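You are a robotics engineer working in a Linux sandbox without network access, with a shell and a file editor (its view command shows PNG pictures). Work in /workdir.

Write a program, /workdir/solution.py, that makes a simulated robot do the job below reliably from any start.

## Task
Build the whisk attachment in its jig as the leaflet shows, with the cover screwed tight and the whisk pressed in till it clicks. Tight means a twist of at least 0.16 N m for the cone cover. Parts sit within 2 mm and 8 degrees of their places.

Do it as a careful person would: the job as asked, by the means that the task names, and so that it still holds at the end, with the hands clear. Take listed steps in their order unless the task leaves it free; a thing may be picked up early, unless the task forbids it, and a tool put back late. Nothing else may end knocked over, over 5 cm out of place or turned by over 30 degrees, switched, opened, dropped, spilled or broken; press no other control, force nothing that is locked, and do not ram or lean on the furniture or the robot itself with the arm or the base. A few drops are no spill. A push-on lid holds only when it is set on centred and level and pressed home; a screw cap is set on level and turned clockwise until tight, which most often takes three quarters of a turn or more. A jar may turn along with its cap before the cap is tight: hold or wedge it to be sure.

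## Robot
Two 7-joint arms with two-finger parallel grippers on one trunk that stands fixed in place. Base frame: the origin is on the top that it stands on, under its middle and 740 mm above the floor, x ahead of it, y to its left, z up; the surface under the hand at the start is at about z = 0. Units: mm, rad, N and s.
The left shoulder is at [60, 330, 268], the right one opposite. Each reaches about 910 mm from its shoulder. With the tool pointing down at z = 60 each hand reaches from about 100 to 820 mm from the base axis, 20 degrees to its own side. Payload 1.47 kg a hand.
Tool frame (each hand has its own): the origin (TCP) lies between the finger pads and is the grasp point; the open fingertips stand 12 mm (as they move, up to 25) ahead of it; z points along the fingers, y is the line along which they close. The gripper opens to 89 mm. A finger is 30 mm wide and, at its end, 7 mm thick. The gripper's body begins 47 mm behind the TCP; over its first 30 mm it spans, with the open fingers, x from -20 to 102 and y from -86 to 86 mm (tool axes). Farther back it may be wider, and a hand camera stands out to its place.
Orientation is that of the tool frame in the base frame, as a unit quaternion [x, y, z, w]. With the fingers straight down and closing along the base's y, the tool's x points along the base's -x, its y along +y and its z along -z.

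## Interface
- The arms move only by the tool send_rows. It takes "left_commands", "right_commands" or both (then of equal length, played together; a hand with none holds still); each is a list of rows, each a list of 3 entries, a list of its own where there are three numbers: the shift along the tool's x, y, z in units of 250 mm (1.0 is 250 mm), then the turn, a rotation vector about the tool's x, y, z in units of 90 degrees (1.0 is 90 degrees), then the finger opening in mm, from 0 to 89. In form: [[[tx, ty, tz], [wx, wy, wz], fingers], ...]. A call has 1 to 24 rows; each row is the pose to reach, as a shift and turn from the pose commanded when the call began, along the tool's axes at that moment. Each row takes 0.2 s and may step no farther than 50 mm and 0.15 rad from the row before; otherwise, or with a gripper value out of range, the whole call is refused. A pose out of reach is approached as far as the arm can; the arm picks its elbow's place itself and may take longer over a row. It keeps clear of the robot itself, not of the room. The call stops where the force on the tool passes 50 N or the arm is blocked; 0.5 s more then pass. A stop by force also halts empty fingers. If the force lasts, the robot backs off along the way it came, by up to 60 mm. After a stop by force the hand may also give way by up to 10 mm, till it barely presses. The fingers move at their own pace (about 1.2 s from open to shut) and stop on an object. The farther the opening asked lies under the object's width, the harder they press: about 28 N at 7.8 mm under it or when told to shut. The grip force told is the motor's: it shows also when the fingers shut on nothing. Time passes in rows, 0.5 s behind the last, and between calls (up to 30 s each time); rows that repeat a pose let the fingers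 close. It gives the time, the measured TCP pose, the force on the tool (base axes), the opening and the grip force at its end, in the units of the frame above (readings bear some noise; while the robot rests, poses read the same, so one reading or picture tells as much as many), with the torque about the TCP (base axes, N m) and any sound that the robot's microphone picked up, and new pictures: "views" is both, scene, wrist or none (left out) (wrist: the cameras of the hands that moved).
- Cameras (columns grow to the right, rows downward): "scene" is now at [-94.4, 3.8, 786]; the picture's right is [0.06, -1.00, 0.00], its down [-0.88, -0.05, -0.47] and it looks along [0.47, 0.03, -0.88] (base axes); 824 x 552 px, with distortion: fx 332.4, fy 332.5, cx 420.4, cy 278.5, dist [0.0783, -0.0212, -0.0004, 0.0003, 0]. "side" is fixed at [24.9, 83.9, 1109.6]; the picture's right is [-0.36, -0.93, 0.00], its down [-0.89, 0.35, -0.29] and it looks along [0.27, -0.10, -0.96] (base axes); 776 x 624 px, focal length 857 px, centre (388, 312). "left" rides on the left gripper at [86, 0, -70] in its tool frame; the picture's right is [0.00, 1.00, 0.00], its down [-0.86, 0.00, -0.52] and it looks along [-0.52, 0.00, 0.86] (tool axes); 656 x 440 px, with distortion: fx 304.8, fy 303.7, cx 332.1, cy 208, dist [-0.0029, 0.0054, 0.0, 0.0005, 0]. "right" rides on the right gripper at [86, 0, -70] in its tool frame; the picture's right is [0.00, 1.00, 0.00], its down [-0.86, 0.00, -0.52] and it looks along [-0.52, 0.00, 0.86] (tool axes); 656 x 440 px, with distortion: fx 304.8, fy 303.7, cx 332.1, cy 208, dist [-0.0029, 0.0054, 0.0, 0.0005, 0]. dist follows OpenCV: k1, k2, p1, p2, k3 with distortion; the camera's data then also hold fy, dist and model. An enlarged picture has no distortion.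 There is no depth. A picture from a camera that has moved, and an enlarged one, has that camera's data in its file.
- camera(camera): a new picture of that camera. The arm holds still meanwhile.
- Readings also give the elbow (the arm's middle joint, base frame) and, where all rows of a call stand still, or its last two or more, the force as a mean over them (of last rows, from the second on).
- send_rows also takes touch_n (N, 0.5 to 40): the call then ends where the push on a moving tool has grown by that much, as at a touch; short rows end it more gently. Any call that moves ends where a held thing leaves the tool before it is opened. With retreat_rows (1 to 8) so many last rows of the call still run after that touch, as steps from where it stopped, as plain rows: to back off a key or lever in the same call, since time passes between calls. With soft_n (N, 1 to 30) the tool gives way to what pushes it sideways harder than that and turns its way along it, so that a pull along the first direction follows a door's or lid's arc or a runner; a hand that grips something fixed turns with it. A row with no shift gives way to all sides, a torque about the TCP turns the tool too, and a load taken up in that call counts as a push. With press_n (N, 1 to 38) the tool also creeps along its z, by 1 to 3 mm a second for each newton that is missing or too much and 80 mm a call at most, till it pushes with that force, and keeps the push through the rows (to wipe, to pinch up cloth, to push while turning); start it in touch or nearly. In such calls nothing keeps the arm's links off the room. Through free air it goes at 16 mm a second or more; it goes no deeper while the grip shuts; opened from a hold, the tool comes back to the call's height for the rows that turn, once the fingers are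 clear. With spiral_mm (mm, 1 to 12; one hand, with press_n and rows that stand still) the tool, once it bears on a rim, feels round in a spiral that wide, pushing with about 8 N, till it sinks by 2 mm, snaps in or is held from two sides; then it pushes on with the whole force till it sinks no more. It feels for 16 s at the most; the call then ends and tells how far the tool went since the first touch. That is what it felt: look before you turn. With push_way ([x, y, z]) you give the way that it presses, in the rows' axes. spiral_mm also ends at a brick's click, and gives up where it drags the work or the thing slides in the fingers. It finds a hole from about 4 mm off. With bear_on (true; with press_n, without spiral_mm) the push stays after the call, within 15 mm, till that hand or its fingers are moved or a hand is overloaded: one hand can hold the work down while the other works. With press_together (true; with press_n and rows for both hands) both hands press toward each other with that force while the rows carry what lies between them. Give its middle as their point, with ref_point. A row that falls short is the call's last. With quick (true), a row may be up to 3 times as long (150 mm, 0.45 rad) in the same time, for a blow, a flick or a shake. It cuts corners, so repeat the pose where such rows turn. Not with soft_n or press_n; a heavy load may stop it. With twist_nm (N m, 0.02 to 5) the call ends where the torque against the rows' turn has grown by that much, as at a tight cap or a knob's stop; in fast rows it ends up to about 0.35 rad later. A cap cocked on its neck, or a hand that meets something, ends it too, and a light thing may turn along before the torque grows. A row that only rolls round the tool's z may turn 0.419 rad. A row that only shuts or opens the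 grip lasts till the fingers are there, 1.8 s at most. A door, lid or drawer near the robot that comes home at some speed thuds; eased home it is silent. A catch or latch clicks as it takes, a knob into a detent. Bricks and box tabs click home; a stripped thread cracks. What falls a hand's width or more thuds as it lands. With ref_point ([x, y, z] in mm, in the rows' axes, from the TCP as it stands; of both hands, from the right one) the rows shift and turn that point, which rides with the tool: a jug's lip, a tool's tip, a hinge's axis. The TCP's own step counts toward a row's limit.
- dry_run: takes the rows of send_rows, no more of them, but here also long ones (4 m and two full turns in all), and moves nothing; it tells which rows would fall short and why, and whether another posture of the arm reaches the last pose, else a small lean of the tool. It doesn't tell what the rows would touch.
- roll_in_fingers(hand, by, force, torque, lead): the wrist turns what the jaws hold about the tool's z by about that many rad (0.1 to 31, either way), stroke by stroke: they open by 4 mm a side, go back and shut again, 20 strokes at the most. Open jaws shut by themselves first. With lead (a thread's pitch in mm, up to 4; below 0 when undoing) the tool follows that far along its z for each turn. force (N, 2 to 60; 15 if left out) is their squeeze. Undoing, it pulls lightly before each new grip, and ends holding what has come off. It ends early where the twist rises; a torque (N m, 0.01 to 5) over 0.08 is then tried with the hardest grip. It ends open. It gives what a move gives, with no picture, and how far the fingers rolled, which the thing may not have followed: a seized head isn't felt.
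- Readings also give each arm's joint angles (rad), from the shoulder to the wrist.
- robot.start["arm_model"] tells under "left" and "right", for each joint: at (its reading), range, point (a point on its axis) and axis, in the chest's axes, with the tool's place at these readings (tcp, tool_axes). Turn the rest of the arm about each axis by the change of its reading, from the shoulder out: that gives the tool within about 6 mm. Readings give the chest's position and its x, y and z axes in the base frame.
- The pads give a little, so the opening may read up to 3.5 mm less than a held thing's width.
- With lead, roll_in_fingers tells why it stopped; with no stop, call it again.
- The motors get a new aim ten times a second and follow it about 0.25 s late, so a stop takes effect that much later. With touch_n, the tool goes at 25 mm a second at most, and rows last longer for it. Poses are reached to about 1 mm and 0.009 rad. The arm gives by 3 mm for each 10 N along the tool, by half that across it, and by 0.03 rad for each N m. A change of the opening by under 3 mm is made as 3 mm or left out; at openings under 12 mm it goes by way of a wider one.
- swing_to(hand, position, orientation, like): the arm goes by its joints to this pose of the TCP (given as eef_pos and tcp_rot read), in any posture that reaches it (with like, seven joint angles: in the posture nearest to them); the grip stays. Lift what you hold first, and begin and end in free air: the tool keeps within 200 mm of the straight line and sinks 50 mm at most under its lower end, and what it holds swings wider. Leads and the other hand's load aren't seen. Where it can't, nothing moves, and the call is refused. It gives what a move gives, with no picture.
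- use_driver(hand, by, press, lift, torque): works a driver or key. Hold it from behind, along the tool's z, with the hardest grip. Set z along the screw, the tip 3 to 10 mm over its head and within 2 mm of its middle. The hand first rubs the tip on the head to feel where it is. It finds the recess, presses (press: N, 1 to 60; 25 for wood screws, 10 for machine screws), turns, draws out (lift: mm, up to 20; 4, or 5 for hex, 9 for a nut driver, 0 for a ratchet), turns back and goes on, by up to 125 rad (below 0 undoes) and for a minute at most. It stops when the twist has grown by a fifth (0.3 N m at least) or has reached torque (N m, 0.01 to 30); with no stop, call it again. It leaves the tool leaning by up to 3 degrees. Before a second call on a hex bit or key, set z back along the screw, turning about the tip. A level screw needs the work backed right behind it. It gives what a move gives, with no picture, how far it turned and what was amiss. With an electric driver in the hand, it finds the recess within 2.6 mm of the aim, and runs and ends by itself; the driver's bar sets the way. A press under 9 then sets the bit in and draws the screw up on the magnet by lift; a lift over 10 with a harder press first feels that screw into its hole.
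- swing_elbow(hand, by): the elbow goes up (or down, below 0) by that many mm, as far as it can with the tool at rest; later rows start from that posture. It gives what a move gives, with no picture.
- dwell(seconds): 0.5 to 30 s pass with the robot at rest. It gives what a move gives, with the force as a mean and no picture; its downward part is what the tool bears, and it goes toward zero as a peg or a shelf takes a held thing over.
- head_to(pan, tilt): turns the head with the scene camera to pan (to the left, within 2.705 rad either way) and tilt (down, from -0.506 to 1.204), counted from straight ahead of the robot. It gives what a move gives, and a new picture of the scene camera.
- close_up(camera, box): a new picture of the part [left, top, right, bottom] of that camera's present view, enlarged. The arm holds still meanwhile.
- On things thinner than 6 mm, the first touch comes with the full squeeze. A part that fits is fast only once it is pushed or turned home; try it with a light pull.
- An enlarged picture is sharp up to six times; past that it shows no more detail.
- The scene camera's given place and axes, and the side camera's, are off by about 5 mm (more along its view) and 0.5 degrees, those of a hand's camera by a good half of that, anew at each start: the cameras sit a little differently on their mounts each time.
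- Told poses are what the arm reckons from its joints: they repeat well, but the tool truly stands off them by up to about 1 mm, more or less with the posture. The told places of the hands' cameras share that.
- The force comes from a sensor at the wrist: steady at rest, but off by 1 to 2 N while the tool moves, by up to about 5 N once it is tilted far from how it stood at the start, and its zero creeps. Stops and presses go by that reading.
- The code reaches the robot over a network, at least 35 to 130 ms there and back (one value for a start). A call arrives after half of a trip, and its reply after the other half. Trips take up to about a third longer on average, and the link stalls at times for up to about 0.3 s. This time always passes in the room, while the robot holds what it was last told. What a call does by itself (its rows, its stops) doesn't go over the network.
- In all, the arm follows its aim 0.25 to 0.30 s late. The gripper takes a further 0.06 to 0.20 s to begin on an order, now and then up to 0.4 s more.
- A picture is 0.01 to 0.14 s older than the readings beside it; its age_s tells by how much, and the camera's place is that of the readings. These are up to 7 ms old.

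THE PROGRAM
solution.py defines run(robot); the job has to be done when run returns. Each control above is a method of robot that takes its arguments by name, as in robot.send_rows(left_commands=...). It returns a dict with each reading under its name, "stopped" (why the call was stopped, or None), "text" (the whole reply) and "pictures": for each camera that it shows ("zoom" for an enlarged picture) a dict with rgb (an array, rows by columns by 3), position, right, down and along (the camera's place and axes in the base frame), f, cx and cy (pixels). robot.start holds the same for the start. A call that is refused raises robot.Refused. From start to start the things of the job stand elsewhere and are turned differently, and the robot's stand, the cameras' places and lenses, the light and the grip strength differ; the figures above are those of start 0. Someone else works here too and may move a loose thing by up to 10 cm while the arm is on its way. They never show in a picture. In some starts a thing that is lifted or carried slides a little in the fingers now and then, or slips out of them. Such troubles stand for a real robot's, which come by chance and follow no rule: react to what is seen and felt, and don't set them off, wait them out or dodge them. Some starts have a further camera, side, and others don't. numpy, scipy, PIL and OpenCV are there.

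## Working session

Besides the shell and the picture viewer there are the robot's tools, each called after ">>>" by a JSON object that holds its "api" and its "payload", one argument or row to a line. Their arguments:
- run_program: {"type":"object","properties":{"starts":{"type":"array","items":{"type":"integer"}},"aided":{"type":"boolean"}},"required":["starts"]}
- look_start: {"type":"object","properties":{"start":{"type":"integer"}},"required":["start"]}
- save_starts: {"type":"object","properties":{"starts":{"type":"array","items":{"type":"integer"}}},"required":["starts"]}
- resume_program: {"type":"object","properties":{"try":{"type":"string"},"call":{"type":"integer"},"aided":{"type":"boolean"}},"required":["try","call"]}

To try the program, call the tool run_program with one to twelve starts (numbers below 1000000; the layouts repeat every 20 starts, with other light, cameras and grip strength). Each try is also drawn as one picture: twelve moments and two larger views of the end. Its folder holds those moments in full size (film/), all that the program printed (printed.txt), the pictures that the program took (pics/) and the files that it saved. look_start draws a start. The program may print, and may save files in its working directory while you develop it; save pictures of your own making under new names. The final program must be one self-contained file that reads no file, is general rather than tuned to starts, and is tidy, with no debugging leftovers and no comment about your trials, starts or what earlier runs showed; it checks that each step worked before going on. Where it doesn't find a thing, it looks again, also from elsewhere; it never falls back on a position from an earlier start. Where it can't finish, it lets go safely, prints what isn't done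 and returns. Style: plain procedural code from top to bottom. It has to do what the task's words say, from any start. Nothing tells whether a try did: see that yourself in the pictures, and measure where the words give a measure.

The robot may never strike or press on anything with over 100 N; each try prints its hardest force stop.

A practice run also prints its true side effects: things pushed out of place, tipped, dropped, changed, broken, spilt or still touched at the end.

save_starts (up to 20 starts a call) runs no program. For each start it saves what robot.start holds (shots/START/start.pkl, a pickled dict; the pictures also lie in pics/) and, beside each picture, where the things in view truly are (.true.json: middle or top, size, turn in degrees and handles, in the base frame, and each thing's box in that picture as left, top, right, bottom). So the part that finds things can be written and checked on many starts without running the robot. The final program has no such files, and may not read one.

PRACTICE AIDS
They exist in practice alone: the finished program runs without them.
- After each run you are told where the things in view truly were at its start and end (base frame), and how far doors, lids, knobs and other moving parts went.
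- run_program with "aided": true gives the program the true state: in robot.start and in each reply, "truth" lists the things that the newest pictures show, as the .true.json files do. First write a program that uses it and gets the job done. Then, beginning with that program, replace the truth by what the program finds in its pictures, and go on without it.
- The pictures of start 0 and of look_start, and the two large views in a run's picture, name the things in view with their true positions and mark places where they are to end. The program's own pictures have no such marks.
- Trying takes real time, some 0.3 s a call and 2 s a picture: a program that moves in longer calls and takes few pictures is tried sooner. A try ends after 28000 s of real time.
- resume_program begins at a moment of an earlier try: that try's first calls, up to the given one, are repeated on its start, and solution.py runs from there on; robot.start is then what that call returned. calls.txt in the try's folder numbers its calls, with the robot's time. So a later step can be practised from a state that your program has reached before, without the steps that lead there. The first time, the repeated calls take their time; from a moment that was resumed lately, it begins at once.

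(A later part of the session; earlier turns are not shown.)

```bash
cd /workdir && cat dev/src/10_models.py && cat dev/src/20_vision.py
```

```text
"""Builds the whisk attachment in its jig, in the leaflet's order.

Units are mm, rad and N.  A part's pose is (position of the middle of its underside, rotation matrix).
A hand's pose is [x, y, z, yaw, lean]: at yaw 0 and lean 0 the fingers point down and the camera faces the robot.
"""
import cv2
import numpy as np
from scipy.spatial.transform import Rotation

TURN = 2 * np.pi
UP = np.array([0.0, 0.0, 1.0])

# ---------------------------------------------------------------- the parts

PLATE_TOP = 8.0
PIN_CIRCLE = 13.2
PIN_SPOTS = [PIN_CIRCLE * np.array([np.cos(a), np.sin(a), 0]) for a in np.arange(3) * TURN / 3]


def toothed(count, flank, z):
    """Outline of a gear's face; flank lists (radius, half width) from root to tip."""
    side = [(r, -w / r) for r, w in flank] + [(r, w / r) for r, w in flank[::-1]]
    ring = [(r * np.cos(a + k * TURN / count), r * np.sin(a + k * TURN / count), z)
            for k in range(count) for r, a in side]
    return ring + ring[:1]


def hoop(centre, radius, z):
    return [(centre[0] + radius * np.cos(a), centre[1] + radius * np.sin(a), z) for a in np.linspace(0, TURN, 17)]


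def lug(x):
    root = 28.2 * np.sign(x)
    return [[(root, 7, 10.4), (x, 7, 10.4), (x, -7, 10.4), (root, -7, 10.4)],
            [(x, 7, 10.4), (x, 7, 0), (x, -7, 0), (x, -7, 10.4)]]


def washer(bore, outer, height, inner_bevel, outer_bevel, foot):
    return [(bore, foot), (outer, foot), (outer, height - outer_bevel), (outer - outer_bevel, height),
            (bore + inner_bevel, height), (bore, height - inner_bevel)]


GEAR_FLANK = [(5.35, 1.16), (6.45, 1.0), (7.72, 0.37)]
PIN = [(0, 7.4), (2, 7.4), (2, 21.25), (0.8, 22.5), (0, 22.5)]
WIRE_RADIUS = 0.6
WIRE = [(4.4, 50), (18.1, 99), (22.4, 118), (22.7, 128), (19.8, 139), (14.6, 149), (8.7, 155.5), (0, 158.5)]

# profile: (radius, height) round the section; rims: those of its corners that show as circles (all, if left out);
# sides: those of its edges that show as outlines; lines: further edges; folds: turns that look alike (0: round);
# bulk: (radius, top) of stacked cylinders that hold it; width: across the fingers; hold: the fingertips' height
# on it; seat: its underside's height when fitted; release: that height when it is let go, if the fingers need room.
PARTS = {
    "cup": dict(profile=[(6.75, 0.5), (28.9, 0.5), (28.9, 14.0), (26.2, 14.3), (26.2, 23), (25.4, 24), (24.1, 24),
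                         (23.5, 23.4), (23.5, 20.6), (10.95, 20.6), (10.1, 19.8), (10.1, 15.7), (6.75, 15.7)],
                rims=[1, 2, 5, 6, 8, 9, 10, 11, 12], sides=[1], lines=lug(32.4) + lug(-32.4), folds=2,
                bulk=[(33, 10.5), (29, 14), (26.3, 24)], width=52.5, hold=15.2, seat=8),
    "bush": dict(profile=washer(5.22, 10, 9, 0.8, 0.8, 0.85), sides=[1], folds=0,
                 bulk=[(10, 9)], width=20, hold=5.5, seat=23.7, release=27.5),
    "sun pinion": dict(profile=[(0, 0), (4.9, 0), (4.9, 15), (7.6, 15), (7.6, 19), (5.35, 19), (5.35, 29), (0, 29)],
                       rims=[1, 3], sides=[1, 3], lines=[toothed(12, GEAR_FLANK, 29)], folds=12,
                       bulk=[(5, 15), (7.7, 29)], width=15, hold=20, seat=17.7),
    "carrier": dict(profile=[(10.45, 0.4), (18.35, 0.4), (18.35, 7.1), (18.05, 7.4), (10.45, 7.4)], rims=[0, 1, 2, 4],
                    sides=[1], pins=True, folds=3,
                    bulk=[(18.4, 7.4), (15.3, 22.5)], width=36.7, hold=3.2, seat=28.6, release=30.5),
    "planet": dict(profile=[(2.25, 0), (5.35, 0), (5.35, 10.25), (2.25, 10.25)], rims=[3],
                   lines=[toothed(12, GEAR_FLANK, 10.25)], folds=12,
                   bulk=[(7.7, 10.25)], width=14, hold=5.5, seat=36.3, release=42.5),
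    "ring gear": dict(profile=[(21, 0), (23.35, 0), (23.35, 18), (21, 18)], rims=[1, 2], sides=[1],
                      lines=[toothed(36, [(18.6, 1.28), (19.8, 0.83), (21, 0.25)], 18)], folds=36,
                      bulk=[(23.4, 18)], width=46.7, hold=8, seat=28.6),
    "spindle": dict(profile=[(0, 0), (18.35, 0), (18.35, 7.2), (17.95, 7.6), (6, 7.6), (6, 39.6), (5, 40.6),
                             (4, 40.6), (2.8, 39.3), (2.8, 30), (0, 30)], sides=[1, 4],
                    lines=[hoop(spot, 2.4, 7.6) for spot in PIN_SPOTS], folds=3,
                    bulk=[(18.4, 7.6), (6, 40.6)], width=12, hold=22, seat=46.6),
    "spacer": dict(profile=[(6.3, 0), (9, 0), (9, 8), (7.05, 8), (6.3, 7.25)], sides=[1], folds=0,
                   bulk=[(9, 8)], width=18, hold=2, seat=54.2),
    "bearing": dict(profile=[(6.3, 0.4), (11, 0.4), (11, 7.5), (10.5, 8), (9.6, 8), (7.7, 8), (6.85, 8), (6.3, 7.45)],
                    sides=[1], folds=0, bulk=[(11, 8)], width=22, hold=2, seat=62.2),
    "cover": dict(profile=[(6.55, 0), (29.2, 0), (29.2, 25.4), (15.4, 44.6), (14.4, 51.3), (13.4, 52.3), (6.55, 52.3)],
                  rims=[1, 2, 4, 5, 6], sides=[1, 2], folds=0,
                  bulk=[(29.5, 29), (25, 38), (19, 52.3)], width=58.5, hold=11, seat=23.6),
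    "seal": dict(profile=washer(6.3, 10.5, 8, 0.72, 1.2, 0.75), sides=[1], folds=0,
                 bulk=[(10.5, 8)], width=21, grip=19.3, hold=2, seat=75.9, release=79.5),
    "whisk": dict(profile=[(0, 0), (2.5, 0), (2.5, 10), (5.5, 10), (7, 11.5), (7, 43), (5, 45), (0, 45)],
                  rims=[1, 4, 5, 6], sides=[1, 4], wires=True, folds=8,
                  bulk=[(2.5, 10), (7, 58), (12, 78), (18, 99), (23.5, 145), (17, 159)], width=14, hold=30, seat=77.5, slant=0.125, rest=5.5),
}
for part in PARTS.values():
    part.update(radius=max(r for r, _ in part["bulk"]), height=part["bulk"][-1][1])

ORDER = ["cup", "bush", "sun pinion", "carrier", "planet", "planet", "planet", "ring gear", "spindle", "spacer",
         "bearing", "cover", "seal", "whisk"]


def spin(angle):
    c, s = np.cos(angle), np.sin(angle)
    return np.array([[c, -s, 0], [s, c, 0], [0, 0, 1]])


def heading(rotation):
    return np.arctan2(rotation[1, 0] - rotation[0, 1], rotation[0, 0] + rotation[1, 1])


def tilt(rotation):
    return np.arccos(np.clip(rotation[2, 2], -1, 1))


def bearing_of(vector):
    return np.arctan2(vector[1], vector[0])


def lying(pose):
    return abs(pose[1][2, 2]) < 0.85


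def along(pose, height):
    """The point so far up a thing's axis."""
    return pose[0] + height * pose[1][:, 2]


def resting(name, spot, turn, slant):
    """The pose of a part that rests on the bench with its middle over spot and its axis slant rad over level."""
    part = PARTS[name]
    rotation = spin(turn) @ Rotation.from_rotvec([0, TURN / 4 - slant, 0]).as_matrix()
    tops = [top for _, top in part["bulk"]]
    lowest = min(z * np.sin(slant) - radius * np.cos(slant)
                 for (radius, top), bottom in zip(part["bulk"], [0] + tops) for z in (bottom, top))
    return np.r_[spot[:2] - part["height"] / 2 * rotation[:2, 2], part.get("rest", -lowest)], rotation


def wrap(angle, period=TURN):
    return (angle + period / 2) % period - period / 2


def arc(radius, z, angles):
    c, s = np.cos(angles), np.sin(angles)
    return np.stack([radius * c, radius * s, z + 0 * c, -s, c, 0 * c], 1)


def stroke(a, b, spacing=1.2):
    a, b = np.array(a, float), np.array(b, float)
    length = np.linalg.norm(b - a)
    count = max(1, int(length / spacing))
    return np.c_[a + np.outer((np.arange(count) + 0.5) / count, b - a), np.tile((b - a) / length, (count, 1))]


def lathe_edges(profile, rims, sides, eye):
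    """Points and tangents on the circles and outlines of a turned shape, seen from eye."""
    edges = [arc(r, z, np.linspace(0, TURN, int(16 + 4 * r), endpoint=False))
             for k, (r, z) in enumerate(profile) if r > 0 and (rims is None or k in rims)]
    for (r0, z0), (r1, z1) in (profile[k:k + 2] for k in sides):
        graze = (r0 + (r1 - r0) * (eye[2] - z0) / (z1 - z0)) / np.hypot(eye[0], eye[1])
        if abs(graze) < 0.97:
            for angle in np.arctan2(eye[1], eye[0]) + np.arccos(graze) * np.array([-1, 1]):
                edges.append(stroke(spin(angle) @ [r0, 0, z0], spin(angle) @ [r1, 0, z1]))
    return np.vstack(edges)


def shaded(profile, points, eye):
    """Which of the points the turned shape hides from eye."""
    solid = np.zeros((700, 400), np.uint8)
    cv2.fillPoly(solid, [np.int32(np.round(np.array(profile) * 10 + [0, 10]))], 1)
    solid = cv2.erode(solid, np.ones((3, 3)))
    way = (eye - points) / np.linalg.norm(eye - points, axis=1, keepdims=True)
    path = points[:, None] + np.r_[0.5:4:0.3, 4:100:1.3][:, None] * way[:, None]
    rows = np.clip(path[..., 2] * 10 + 10.5, 0, 699).astype(int)
    columns = np.clip(np.hypot(path[..., 0], path[..., 1]) * 10 + 0.5, 0, 399).astype(int)
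    return solid[rows, columns].any(1)


def jig_edges(eye):
    angles = np.radians(np.r_[-70:71:2.5, 110:251:2.5])
    facing = np.cos(angles) * eye[0] + np.sin(angles) * eye[1]
    corners = [(47.45 * x, 61.45 * y, 0) for x, y in ((1, 1), (-1, 1), (-1, -1), (1, -1), (1, 1))]
    return np.vstack([arc(36.9, 8, angles[facing <= 36.9]), arc(36.9, 0, angles[facing > 36.9]),
                      arc(29.4, 0, angles[facing < 29.4]), arc(29.4, 7.6, angles[facing >= 29.4])]
                     + [stroke(a, b, 3) for a, b in zip(corners, corners[1:])])


def wire_edges(eye):
    wire = np.vstack([stroke((r0, 0, z0), (r1, 0, z1), 5) for (r0, z0), (r1, z1) in zip(WIRE, WIRE[1:])])
    wires = np.vstack([(wire.reshape(-1, 3) @ spin(k * TURN / 8).T).reshape(-1, 6) for k in range(8)])
    aside = np.cross(wires[:, 3:], eye - wires[:, :3])
    aside = np.c_[WIRE_RADIUS * aside / np.linalg.norm(aside, axis=1, keepdims=True), 0 * aside]
    return np.vstack([wires + aside, wires - aside])


def part_edges(name, eye):
    """Points and tangents on the edges of a thing that show from eye, all in the thing's own frame."""
    if name == "jig":
        return jig_edges(eye)
    part = PARTS[name]
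    edges = [lathe_edges(part["profile"], part.get("rims"), part.get("sides", []), eye)]
    edges += [stroke(a, b) for line in part.get("lines", []) for a, b in zip(line, line[1:])]
    solids = [(part["profile"], np.zeros(3))]
    if part.get("pins"):
        edges += [lathe_edges(PIN, [2, 3], [1], eye - spot) + np.r_[spot, 0, 0, 0] for spot in PIN_SPOTS]
        solids += [(PIN, spot) for spot in PIN_SPOTS]
    if part.get("wires"):
        edges.append(wire_edges(eye))
    edges = np.vstack(edges)
    for profile, spot in solids:
        edges = edges[~shaded(profile, edges[:, :3] - spot, eye - spot)]
    return edges


# ---------------------------------------------------------------- measuring in pictures


def make_view(picture, position=None):
    """A picture with its camera: axes holds right, down and along as columns."""
    u, _, v = np.linalg.svd(np.stack([picture["right"], picture["down"], picture["along"]], 1))
    image = cv2.GaussianBlur(16 * np.sqrt(picture["rgb"].astype(np.float32) + 4), (0, 0), 1.0)
    grain = np.median(np.linalg.norm(image[::3, 1:] - image[::3, :-1], axis=2))
    return dict(rgb=picture["rgb"], image=image, grain=max(grain, 0.5), axes=u @ v,
                eye=np.array(picture["position"] if position is None else position, float),
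                focal=np.array([picture["f"], picture.get("fy", picture["f"])]),
                centre=np.array([picture["cx"], picture["cy"]]) - 0.5)


def remounted(view, error):
    """The view with its camera shifted and turned by error, given in the camera's axes."""
    return dict(view, eye=view["eye"] + view["axes"] @ error[:3],
                axes=view["axes"] @ Rotation.from_rotvec(error[3:]).as_matrix())


def project(view, points):
    local = (np.asarray(points, float) - view["eye"]) @ view["axes"]
    return view["centre"] + view["focal"] * local[..., :2] / np.maximum(local[..., 2:], 1)


def on_plane(view, pixels, z):
    flat = (np.asarray(pixels, float) - view["centre"]) / view["focal"]
    way = np.concatenate([flat, np.ones_like(flat[..., :1])], -1) @ view["axes"].T
    return view["eye"] + way * (z - view["eye"][2]) / np.minimum(way[..., 2:], -1e-3)


def pixels_per_mm(view, point):
    return view["focal"][0] / ((point - view["eye"]) @ view["axes"][:, 2])


def within(view, pixels, margin=3):
    return ((pixels > margin) & (pixels < np.array(view["rgb"].shape[1::-1]) - 1 - margin)).all(-1)


def sample(image, pixels):
    pixels = pixels.astype(np.float32)
    return cv2.remap(image, pixels[..., 0], pixels[..., 1], cv2.INTER_LINEAR, borderMode=cv2.BORDER_REPLICATE)


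def seen_edges(view, name, pose):
    """The thing's edges, in its own frame, that lie in the picture and aren't hidden by fingers or other parts."""
    position, rotation = pose
    edges = part_edges(name, (view["eye"] - position) @ rotation)
    points = edges[:, :3] @ rotation.T + position
    pixels = project(view, points)
    keep = within(view, pixels)
    for hull, origin, outward in view.get("fingers", []):
        covered = np.array([cv2.pointPolygonTest(hull, tuple(pixel), False) > 0 for pixel in pixels.tolist()], bool)
        keep &= ~(covered & ((points - origin) @ outward > 0.5))
    for other, (origin, axes) in view.get("solids", []):
        keep &= ~shaded(PARTS[other]["profile"], (points - origin) @ axes, (view["eye"] - origin) @ axes)
    return edges[keep]


def edge_normals(view, edges, pose):
    position, rotation = pose
    points = edges[:, :3] @ rotation.T + position
    pixels = project(view, points)
    along = project(view, points + 0.05 * edges[:, 3:] @ rotation.T) - pixels
    along /= np.linalg.norm(along, axis=1, keepdims=True) + 1e-9
    return pixels, along[:, ::-1] * [-1, 1]


def snap(view, edges, pose, reach):
    """For each edge point: the picture's edge near it (within reach pixels), its normal and a weight."""
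    pixels, normals = edge_normals(view, edges, pose)
    steps = np.arange(-np.ceil(reach) - 1, np.ceil(reach) + 1.1, 0.5)
    line = pixels[:, None] + steps[:, None] * normals[:, None]
    aside = 1.5 * normals[:, None, ::-1] * [-1, 1]
    shades = sum(sample(view["image"], line + k * aside) for k in (-1, 0, 1)) / 3
    slope = np.linalg.norm(shades[:, 2:] - shades[:, :-2], axis=2)
    inner, steps = slope[:, 1:-1], steps[2:-2]
    merit = np.sqrt(inner) * (inner >= slope[:, 2:]) * (inner >= slope[:, :-2]) * np.exp(-(steps / reach) ** 2)
    rows, best = np.arange(len(pixels)), merit.argmax(1)
    a, b, c = slope[rows, best], slope[rows, best + 1], slope[rows, best + 2]
    offset = np.clip(steps[best] + 0.25 * (a - c) / np.minimum(a - 2 * b + c, -1e-6), -reach - 1, reach + 1)
    weight = np.clip((b - 1.3 * view["grain"]) / (3 + 2 * view["grain"]), 0, 1) * (merit.max(1) > 0)
    return pixels + offset[:, None] * normals, normals, weight


def solve(misses, start, slack, guess, soft):
    """One robust Gauss-Newton step from guess; each unknown is tied to start within its slack."""
    now = misses(guess)
    jacobian = np.stack([(misses(guess + 1e-4 * unit) - now) / 1e-4 for unit in np.eye(len(guess))], 1)
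    tie = (3 * soft / np.asarray(slack, float)) ** 2
    step = np.zeros(len(guess))
    for _ in range(5):
        weighted = jacobian.T / (1 + ((now + jacobian @ step) / soft) ** 2)
        step = -np.linalg.solve(weighted @ jacobian + np.diag(tie), weighted @ now + tie * (guess - start))
    return guess + step


def nudged(pose, change, pivot):
    """The pose shifted by change[:3] and turned by change[3:] about the point pivot mm up its axis."""
    position, rotation = pose
    turned = Rotation.from_rotvec(change[3:]).as_matrix() @ rotation
    return position + change[:3] + pivot * (rotation[:, 2] - turned[:, 2]), turned


def fit(view, name, pose, rise=0.3, lean=0.002, reach=1.0):
    """Lays the thing's edges on the picture's.  rise and lean say how far its height and tilt may be off, reach
    how far (mm) its edges.  Gives the pose and the share of its edges that were found."""
    part = PARTS.get(name, dict(height=0, folds=2))
    slack = [5, 5, rise, lean, lean, 0.3 if part["folds"] or lying(pose) else 1e-4]
    pivot, change, share = min(part["height"], 45) * 0.7, np.zeros(6), 0.0
    for pixels in np.geomspace(max(3, reach * pixels_per_mm(view, pose[0])), 2, 6).tolist() + [2]:
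        edges = seen_edges(view, name, nudged(pose, change, pivot))
        if len(edges) < 25:
            return pose, 0.0
        found, normals, weight = snap(view, edges, nudged(pose, change, pivot), pixels)

        def misses(trial):
            position, rotation = nudged(pose, trial, pivot)
            return ((project(view, edges[:, :3] @ rotation.T + position) - found) * normals).sum(1)

        change = solve(lambda trial: weight * misses(trial), np.zeros(6), slack, change, pixels / 4)
        share = np.mean(np.minimum(2 * weight, 1) * (np.abs(misses(change)) < 1.2))
    return nudged(pose, change, pivot), share


def edge_field(view, scale):
    """The picture's edges at a reduced scale, each as a vector at twice its angle and of length up to 1."""
    key = round(scale, 1)
    fields = view.setdefault("fields", {})
    if key not in fields:
        image = cv2.resize(view["image"], None, fx=key, fy=key, interpolation=cv2.INTER_AREA)
        gx, gy = cv2.Scharr(image, -1, 1, 0) / 32, cv2.Scharr(image, -1, 0, 1) / 32
        field = np.dstack([(gx * gx - gy * gy).sum(2), (2 * gx * gy).sum(2)])
        energy = (gx * gx + gy * gy).sum(2)
        fields[key] = cv2.GaussianBlur(field / (energy + 9 + 4 * np.median(energy))[..., None], (0, 0), 0.6)
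    return fields[key], key


def match(view, name, pose, radius, fineness=3.0):
    """Slides the thing level by up to radius mm to where its edges agree best with the picture: (score, pose)."""
    position, rotation = pose
    edges = seen_edges(view, name, pose)
    if len(edges) < 25:
        return 0.0, pose
    middle = position + rotation @ edges[:, :3].mean(0)
    field, scale = edge_field(view, np.clip(fineness / pixels_per_mm(view, middle), 0.2, 1))
    pixels, normals = edge_normals(view, edges, pose)
    cells = np.round((pixels + 0.5) * scale - 0.5).astype(int)
    low, room = cells.min(0), int(radius * pixels_per_mm(view, middle) * scale) + 1
    template = np.zeros(tuple(cells.max(0) - low + 1)[::-1] + (2,), np.float32)
    doubled = np.stack([normals[:, 0] ** 2 - normals[:, 1] ** 2, 2 * normals[:, 0] * normals[:, 1]], 1)
    np.add.at(template, (cells[:, 1] - low[1], cells[:, 0] - low[0]), doubled / len(edges))
    shift = np.float32([[1, 0, room - low[0]], [0, 1, room - low[1]]])
    window = cv2.warpAffine(field, shift, (template.shape[1] + 2 * room, template.shape[0] + 2 * room))
    _, score, _, best = cv2.minMaxLoc(cv2.matchTemplate(window, template, cv2.TM_CCORR))
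    moved = on_plane(view, project(view, middle) + (np.array(best) - room) / scale, middle[2])
    return score, (position + moved - middle, rotation)


def locate(view, name, pose, radius, any_turn=True, rise=0.3, lean=0.002):
    """Finds the thing within radius mm of the pose and fits it: (pose, share of its edges found)."""
    part = PARTS.get(name, dict(folds=2))
    turns = [0.0]
    if any_turn and part["folds"]:
        turns = np.linspace(0, TURN / part["folds"], {2: 36, 3: 20}.get(part["folds"], 5), endpoint=False)
    for reach in (radius, 2.0) if radius > 4 else (radius,):
        position, rotation = pose
        tries = [match(view, name, (position, rotation @ spin(turn)), reach) for turn in turns]
        pose = max(tries, key=lambda found: found[0])[1]
    return fit(view, name, pose, rise, lean, 0.7)
```

```bash
cd /workdir && cat dev/src/30_motion.py && cat dev/src/40_room.py
```

```text
# ---------------------------------------------------------------- moving

SIDE = {"left": 1, "right": -1}
SHOULDER = {hand: np.array([60.0, 330.0 * side]) for hand, side in SIDE.items()}
WRIST_BACK = 247.0
CAMERA_SPOT = np.array([86.0, 0.0, -70.0])
OPEN, SHUT = 89.0, 0.0

# What the program knows: the last readings; for each hand its commanded pose and opening, its camera's error,
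# the jig as it sees it and what it holds; the loose things on the bench; the parts fitted so far.
state = {}


class Trouble(Exception):
    """A step went wrong and may be tried again."""


def tool_axes(pose):
    c, s = np.cos(pose[4]), np.sin(pose[4])
    return spin(pose[3]) @ np.array([[-c, 0, -s], [0, 1, 0], [s, 0, -c]])


def tip_reach(opening):
    """How far the fingertips stand ahead of the TCP."""
    return np.sqrt(55 ** 2 - (opening / 2 - 9) ** 2) - 29.8


def reading(hand, name):
    return np.array(state["readings"][f"{hand}_{name}"], float)


def measured_frame(hand):
    return reading(hand, "eef_pos"), Rotation.from_quat(reading(hand, "tcp_rot")).as_matrix()


def here(hand):
    """The hand's measured pose, its yaw counted on past whole turns."""
    position, axes = measured_frame(hand)
    yaw = state[hand]["yaw"] + wrap(np.arctan2(-axes[0, 1], axes[1, 1]) - state[hand]["yaw"])
    return np.r_[position, yaw, np.arctan2(axes[2, 0], -axes[2, 2])]


def rows_for(hand, poses, opening):
    (position, axes), rows, last = measured_frame(hand), [], np.zeros(3)
    for pose in poses:
        turn = Rotation.from_matrix(axes.T @ tool_axes(pose)).as_rotvec()
        last = turn * (1 - TURN / np.linalg.norm(turn)) if np.linalg.norm(turn - last) > np.pi else turn
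        rows.append([((pose[:3] - position) @ axes / 250).tolist(), (last / (TURN / 4)).tolist(), float(opening)])
    return rows


def send(robot, hand, rows, **options):
    """Plays the rows and gives why they were stopped, if they were."""
    state["readings"] = robot.send_rows(**{f"{hand}_commands": rows}, **options)
    state[hand].update(opening=rows[-1][2], yaw=here(hand)[3])
    return state["readings"]["stopped"]


def path(start, goals, step):
    poses = []
    for goal in goals:
        change = np.array(goal, float) - start
        count = int(np.ceil(max(np.linalg.norm(change[:3]) / step, np.hypot(change[3], change[4]) / 0.135, 1)))
        poses += [start + change * (k + 1) / count for k in range(count)]
        start = poses[-1]
    return poses


def move(robot, hand, goals, opening=None, step=42.0, rest=0, **options):
    """Goes through the goals in straight lines and rests for some rows.  Gives why it was stopped, if it was."""
    opening = state[hand]["opening"] if opening is None else opening
    poses = path(here(hand), goals, step)
    poses += poses[-1:] * rest
    for first in range(0, len(poses), 22):
        stopped = send(robot, hand, rows_for(hand, poses[first:first + 22], opening), **options)
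        if stopped:
            return stopped
    return None


def roll(robot, hand, angle, rate, opening, **options):
    """Turns the hand clockwise about its own axis, rate rad a row.  Gives why it was stopped, if it was."""
    count = int(np.ceil(abs(angle) / rate))
    state[hand]["yaw"] = here(hand)[3] - angle / 2
    turns = np.linspace(0, angle / (TURN / 4), count + 1)[1:]
    return send(robot, hand, [[[0, 0, 0], [0, 0, turn], float(opening)] for turn in turns.tolist()], **options)


def raised(pose, by):
    return pose + [0, 0, by, 0, 0]


def still(opening, count=2):
    return [[[0, 0, 0], [0, 0, 0], float(opening)]] * count


def azimuth(hand, point):
    return bearing_of(point[:2] - SHOULDER[hand])


def wrist_yaws(hand, point, yaw, period):
    """The yaws, equal to yaw but for whole periods, that the wrist allows over the point."""
    middle = azimuth(hand, point) + SIDE[hand] * np.radians(168)
    yaws = middle + wrap(yaw - middle, period) + period * np.arange(-40, 41)
    return yaws[np.abs(yaws - middle) <= np.radians(158)]


def hand_view(robot, hand, point, half):
    """An enlarged picture from the hand's camera of the space half mm round the point."""
    arm = state[hand]
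    pose = here(hand)
    axes = tool_axes(pose)
    eye = pose[:3] + axes @ CAMERA_SPOT
    nominal = dict(eye=eye, axes=axes @ [[0, -0.855, -0.518], [1, 0, 0], [0, -0.518, 0.855]], **arm["lens"])
    nominal = remounted(nominal, arm["mount"])
    size = arm["size"] * np.clip(2 * half * pixels_per_mm(nominal, point) / arm["size"][1], 1 / 5.5, 1)
    corner = np.clip(project(nominal, point) - size / 2, 0, arm["size"] - size)
    picture = robot.close_up(camera=hand, box=np.r_[corner, corner + size].tolist())["pictures"]["zoom"]
    view = remounted(make_view(picture, eye), arm["mount"])
    gap, tip = reading(hand, "width") / 2, tip_reach(reading(hand, "width"))
    view["fingers"] = []
    for side in (-1, 1):
        corners = np.array([(x, side * y, z) for x in (-16, 16)
                            for y, z in ((gap, tip + 1), (gap + 9, tip + 1), (gap, -30), (gap + 25, -30))])
        hull = cv2.convexHull(project(view, pose[:3] + corners @ axes.T).astype(np.float32))
        view["fingers"].append((hull, pose[:3] + side * gap * axes[:, 1], side * axes[:, 1]))
    return view


# ---------------------------------------------------------------- keeping clear of things

PARKED = [0.9, -1.0, -0.75, 2.2, -0.65, 1.75, -1.6]


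def discs(name, pose):
    """Rows of (x, y, radius, top): upright cylinders that together hold the thing."""
    slant, bottom, rows = np.sin(tilt(pose[1])), 0.0, []
    for radius, top in PARTS[name]["bulk"]:
        for height in np.linspace(bottom, top, 2 + int((top - bottom) * slant / 8)):
            point = along(pose, height)
            rows.append([point[0], point[1], radius, point[2] + radius * slant])
        bottom = top
    return np.array(rows)


def slab(pose, length, width, top):
    spots = np.array([(x, y, 0) for x in np.linspace(-1, 1, int(length / 12)) * (length / 2 - 7)
                      for y in np.linspace(-1, 1, int(width / 12)) * (width / 2 - 7)]) @ pose[1].T + pose[0]
    return np.c_[spots[:, :2], np.tile([9, top], (len(spots), 1))]


def obstacles(but=None):
    """Everything on the bench as discs, but for the given thing."""
    jig = state["jig"]
    things = [thing for thing in state["loose"] + state["fitted"] if thing is not but]
    return np.vstack([slab(jig, 95, 123, PLATE_TOP + 2), [[*jig[0][:2], 37, PLATE_TOP + 8]], state["furniture"]]
                     + [discs(thing["name"], thing["pose"]) for thing in things])


def finger_points(opening):
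    gap, tip = opening / 2, tip_reach(opening)
    return np.array([(x, side * (gap + out), tip - back) for x in np.linspace(-15, 15, 5) for side in (-1, 1)
                     for out, back in ((0, 0), (7, 0), (13, 10), (14, 25), (15, 42), (25, 52), (36, 62))])


BODY_POINTS = np.array([(x, y, -47) for x in (-20, 0, 20) for y in np.linspace(-66, 66, 11)]
                       + [(x, y, -47) for x in np.linspace(36, 102, 6) for y in np.linspace(-36, 36, 7)]
                       + [(42 * np.cos(a), 64 * np.sin(a), z) for a in np.arange(16) * TURN / 16 for z in (-77, -165)])


def hand_points(pose, opening, held=None):
    """Points on the outside of the hand at this pose, and of what it holds."""
    points = [finger_points(opening), BODY_POINTS]
    if held:
        (position, rotation), bottom = held["pose"], 0.0
        for radius, top in PARTS[held["name"]]["bulk"]:
            angles = np.linspace(0, TURN, int(6 + radius / 2), endpoint=False)
            for r, z in ((radius, bottom), (radius, top), (radius / 2, bottom)):
                points.append(arc(r, z, angles)[:, :3] @ rotation.T + position)
            bottom = top
    return np.vstack(points) @ tool_axes(pose).T + pose[:3]


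def gaps(points, blocks):
    """Level distances from each point to each disc."""
    return np.hypot(points[:, :1] - blocks[:, 0], points[:, 1:2] - blocks[:, 1]) - blocks[:, 2]


def clearance(points, blocks):
    """The least level distance from the points to a disc that reaches up to them."""
    return np.where(points[:, 2:] < blocks[:, 3] + 1, gaps(points, blocks), 99).min(initial=99)


def lift_needed(points, blocks, margin):
    """How far the points must rise to pass over the bench and all discs within margin of them."""
    return max(np.where(gaps(points, blocks) < margin, blocks[:, 3] - points[:, 2:], -999).max(), -points[:, 2].min())


def wrist_spot(pose):
    return pose[:2] - WRIST_BACK * tool_axes(pose)[:2, 2]


def arm_room(hand, pose):
    """Roughly how far (mm) the pose lies inside what the arm can do; below 0 it is outside."""
    other = SHOULDER["left" if hand == "right" else "right"]
    points = hand_points(pose, 40)[:, :2]
    stretch = np.linalg.norm(wrist_spot(pose) - SHOULDER[hand])
    return min(stretch - 195, 725 - stretch - 0.6 * max(pose[2] - 100, 0),
               np.linalg.norm(wrist_spot(pose) - other) - 135, np.linalg.norm(wrist_spot(pose)) - 75,
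               np.linalg.norm(points, axis=1).min() - 30,
               *(np.linalg.norm(points - base, axis=1).min() - 63 for base in SHOULDER.values()))


def route(hand, goal, step):
    """Poses from here to the goal on a curve round the hand's own shoulder."""
    start = here(hand)
    ends = np.array([[np.linalg.norm(wrist_spot(pose) - SHOULDER[hand]), azimuth(hand, wrist_spot(pose))]
                     for pose in (start, goal)])
    length = np.hypot(ends[1, 0] - ends[0, 0], ends[:, 0].max() * (ends[1, 1] - ends[0, 1]))
    count = int(max(length / step, np.hypot(*(goal - start)[3:]) / 0.13)) + 1
    poses = np.linspace(start, goal, count + 1)
    for pose, (radius, angle) in zip(poses, np.linspace(*ends, count + 1)):
        pose[:2] += SHOULDER[hand] + (spin(angle) @ [radius, 0, 0])[:2] - wrist_spot(pose)
    return poses


def travel(robot, hand, goal, opening=None, rest=2):
    """Takes the hand to the goal over whatever stands between: high and brisk when empty, low when it carries."""
    held, start, blocks = state[hand]["held"], here(hand), obstacles()
    poses = route(hand, goal, 30 if held else 40)
    width = reading(hand, "width") if held else max(reading(hand, "width"), opening or 0)
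    floor = np.array([pose[2] + lift_needed(hand_points(pose, width, held), blocks, 14) for pose in poses])
    floor = floor + 12 if held else np.maximum(floor + 25, 105)
    floor = np.array([floor[max(k - 1, 0):k + 2].max() for k in range(len(floor))])
    steps = np.arange(len(poses))
    poses[:, 2] = np.max([floor, start[2] - 14 * steps, goal[2] - 22 * steps[::-1]], 0)
    stopped = move(robot, hand, [*poses, goal], opening, rest=rest, step=46)
    if stopped:
        raise Trouble(stopped)
    if np.abs((here(hand) - goal) * [1, 1, 1, 100, 100]).max() > 1.5:
        move(robot, hand, [goal], rest=rest)
    if np.abs((here(hand) - goal) * [1, 1, 1, 100, 100]).max() > 4:
        raise Trouble("the arm didn't get to its place")


def in_reach(robot, hand, goal, opening):
    """Asks the robot whether the arm gets to the goal and the space over it, unless that is plain."""
    if arm_room(hand, goal) > 70 and abs(goal[4]) < 0.1:
        return True
    poses = route(hand, raised(goal, 70), 60)
    poses = [*poses[np.unique(np.linspace(1, len(poses) - 1, 12).astype(int))], raised(goal, 35), goal]
    return "short" not in robot.dry_run(**{f"{hand}_commands": rows_for(hand, poses, opening)})["text"]


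def park(robot, hand):
    """Takes the empty hand up and aside, with the shoulder turned back out of the head camera's view."""
    pose, goal = here(hand), np.array([330, 460 * SIDE[hand], 320, 1.3 * SIDE[hand], 0])
    if np.linalg.norm(pose[:3] - goal[:3]) > 20:
        if state["jig"] is None:
            move(robot, hand, [np.r_[pose[:2], 330, pose[3:]], goal])
        else:
            travel(robot, hand, goal, OPEN, rest=0)
    if abs(reading(hand, "joint angles")[0] - PARKED[0]) > 0.25:
        turn = Rotation.from_matrix(tool_axes(goal)).as_quat().tolist()
        state["readings"] = robot.swing_to(hand=hand, position=goal[:3].tolist(), orientation=turn, like=PARKED)
```

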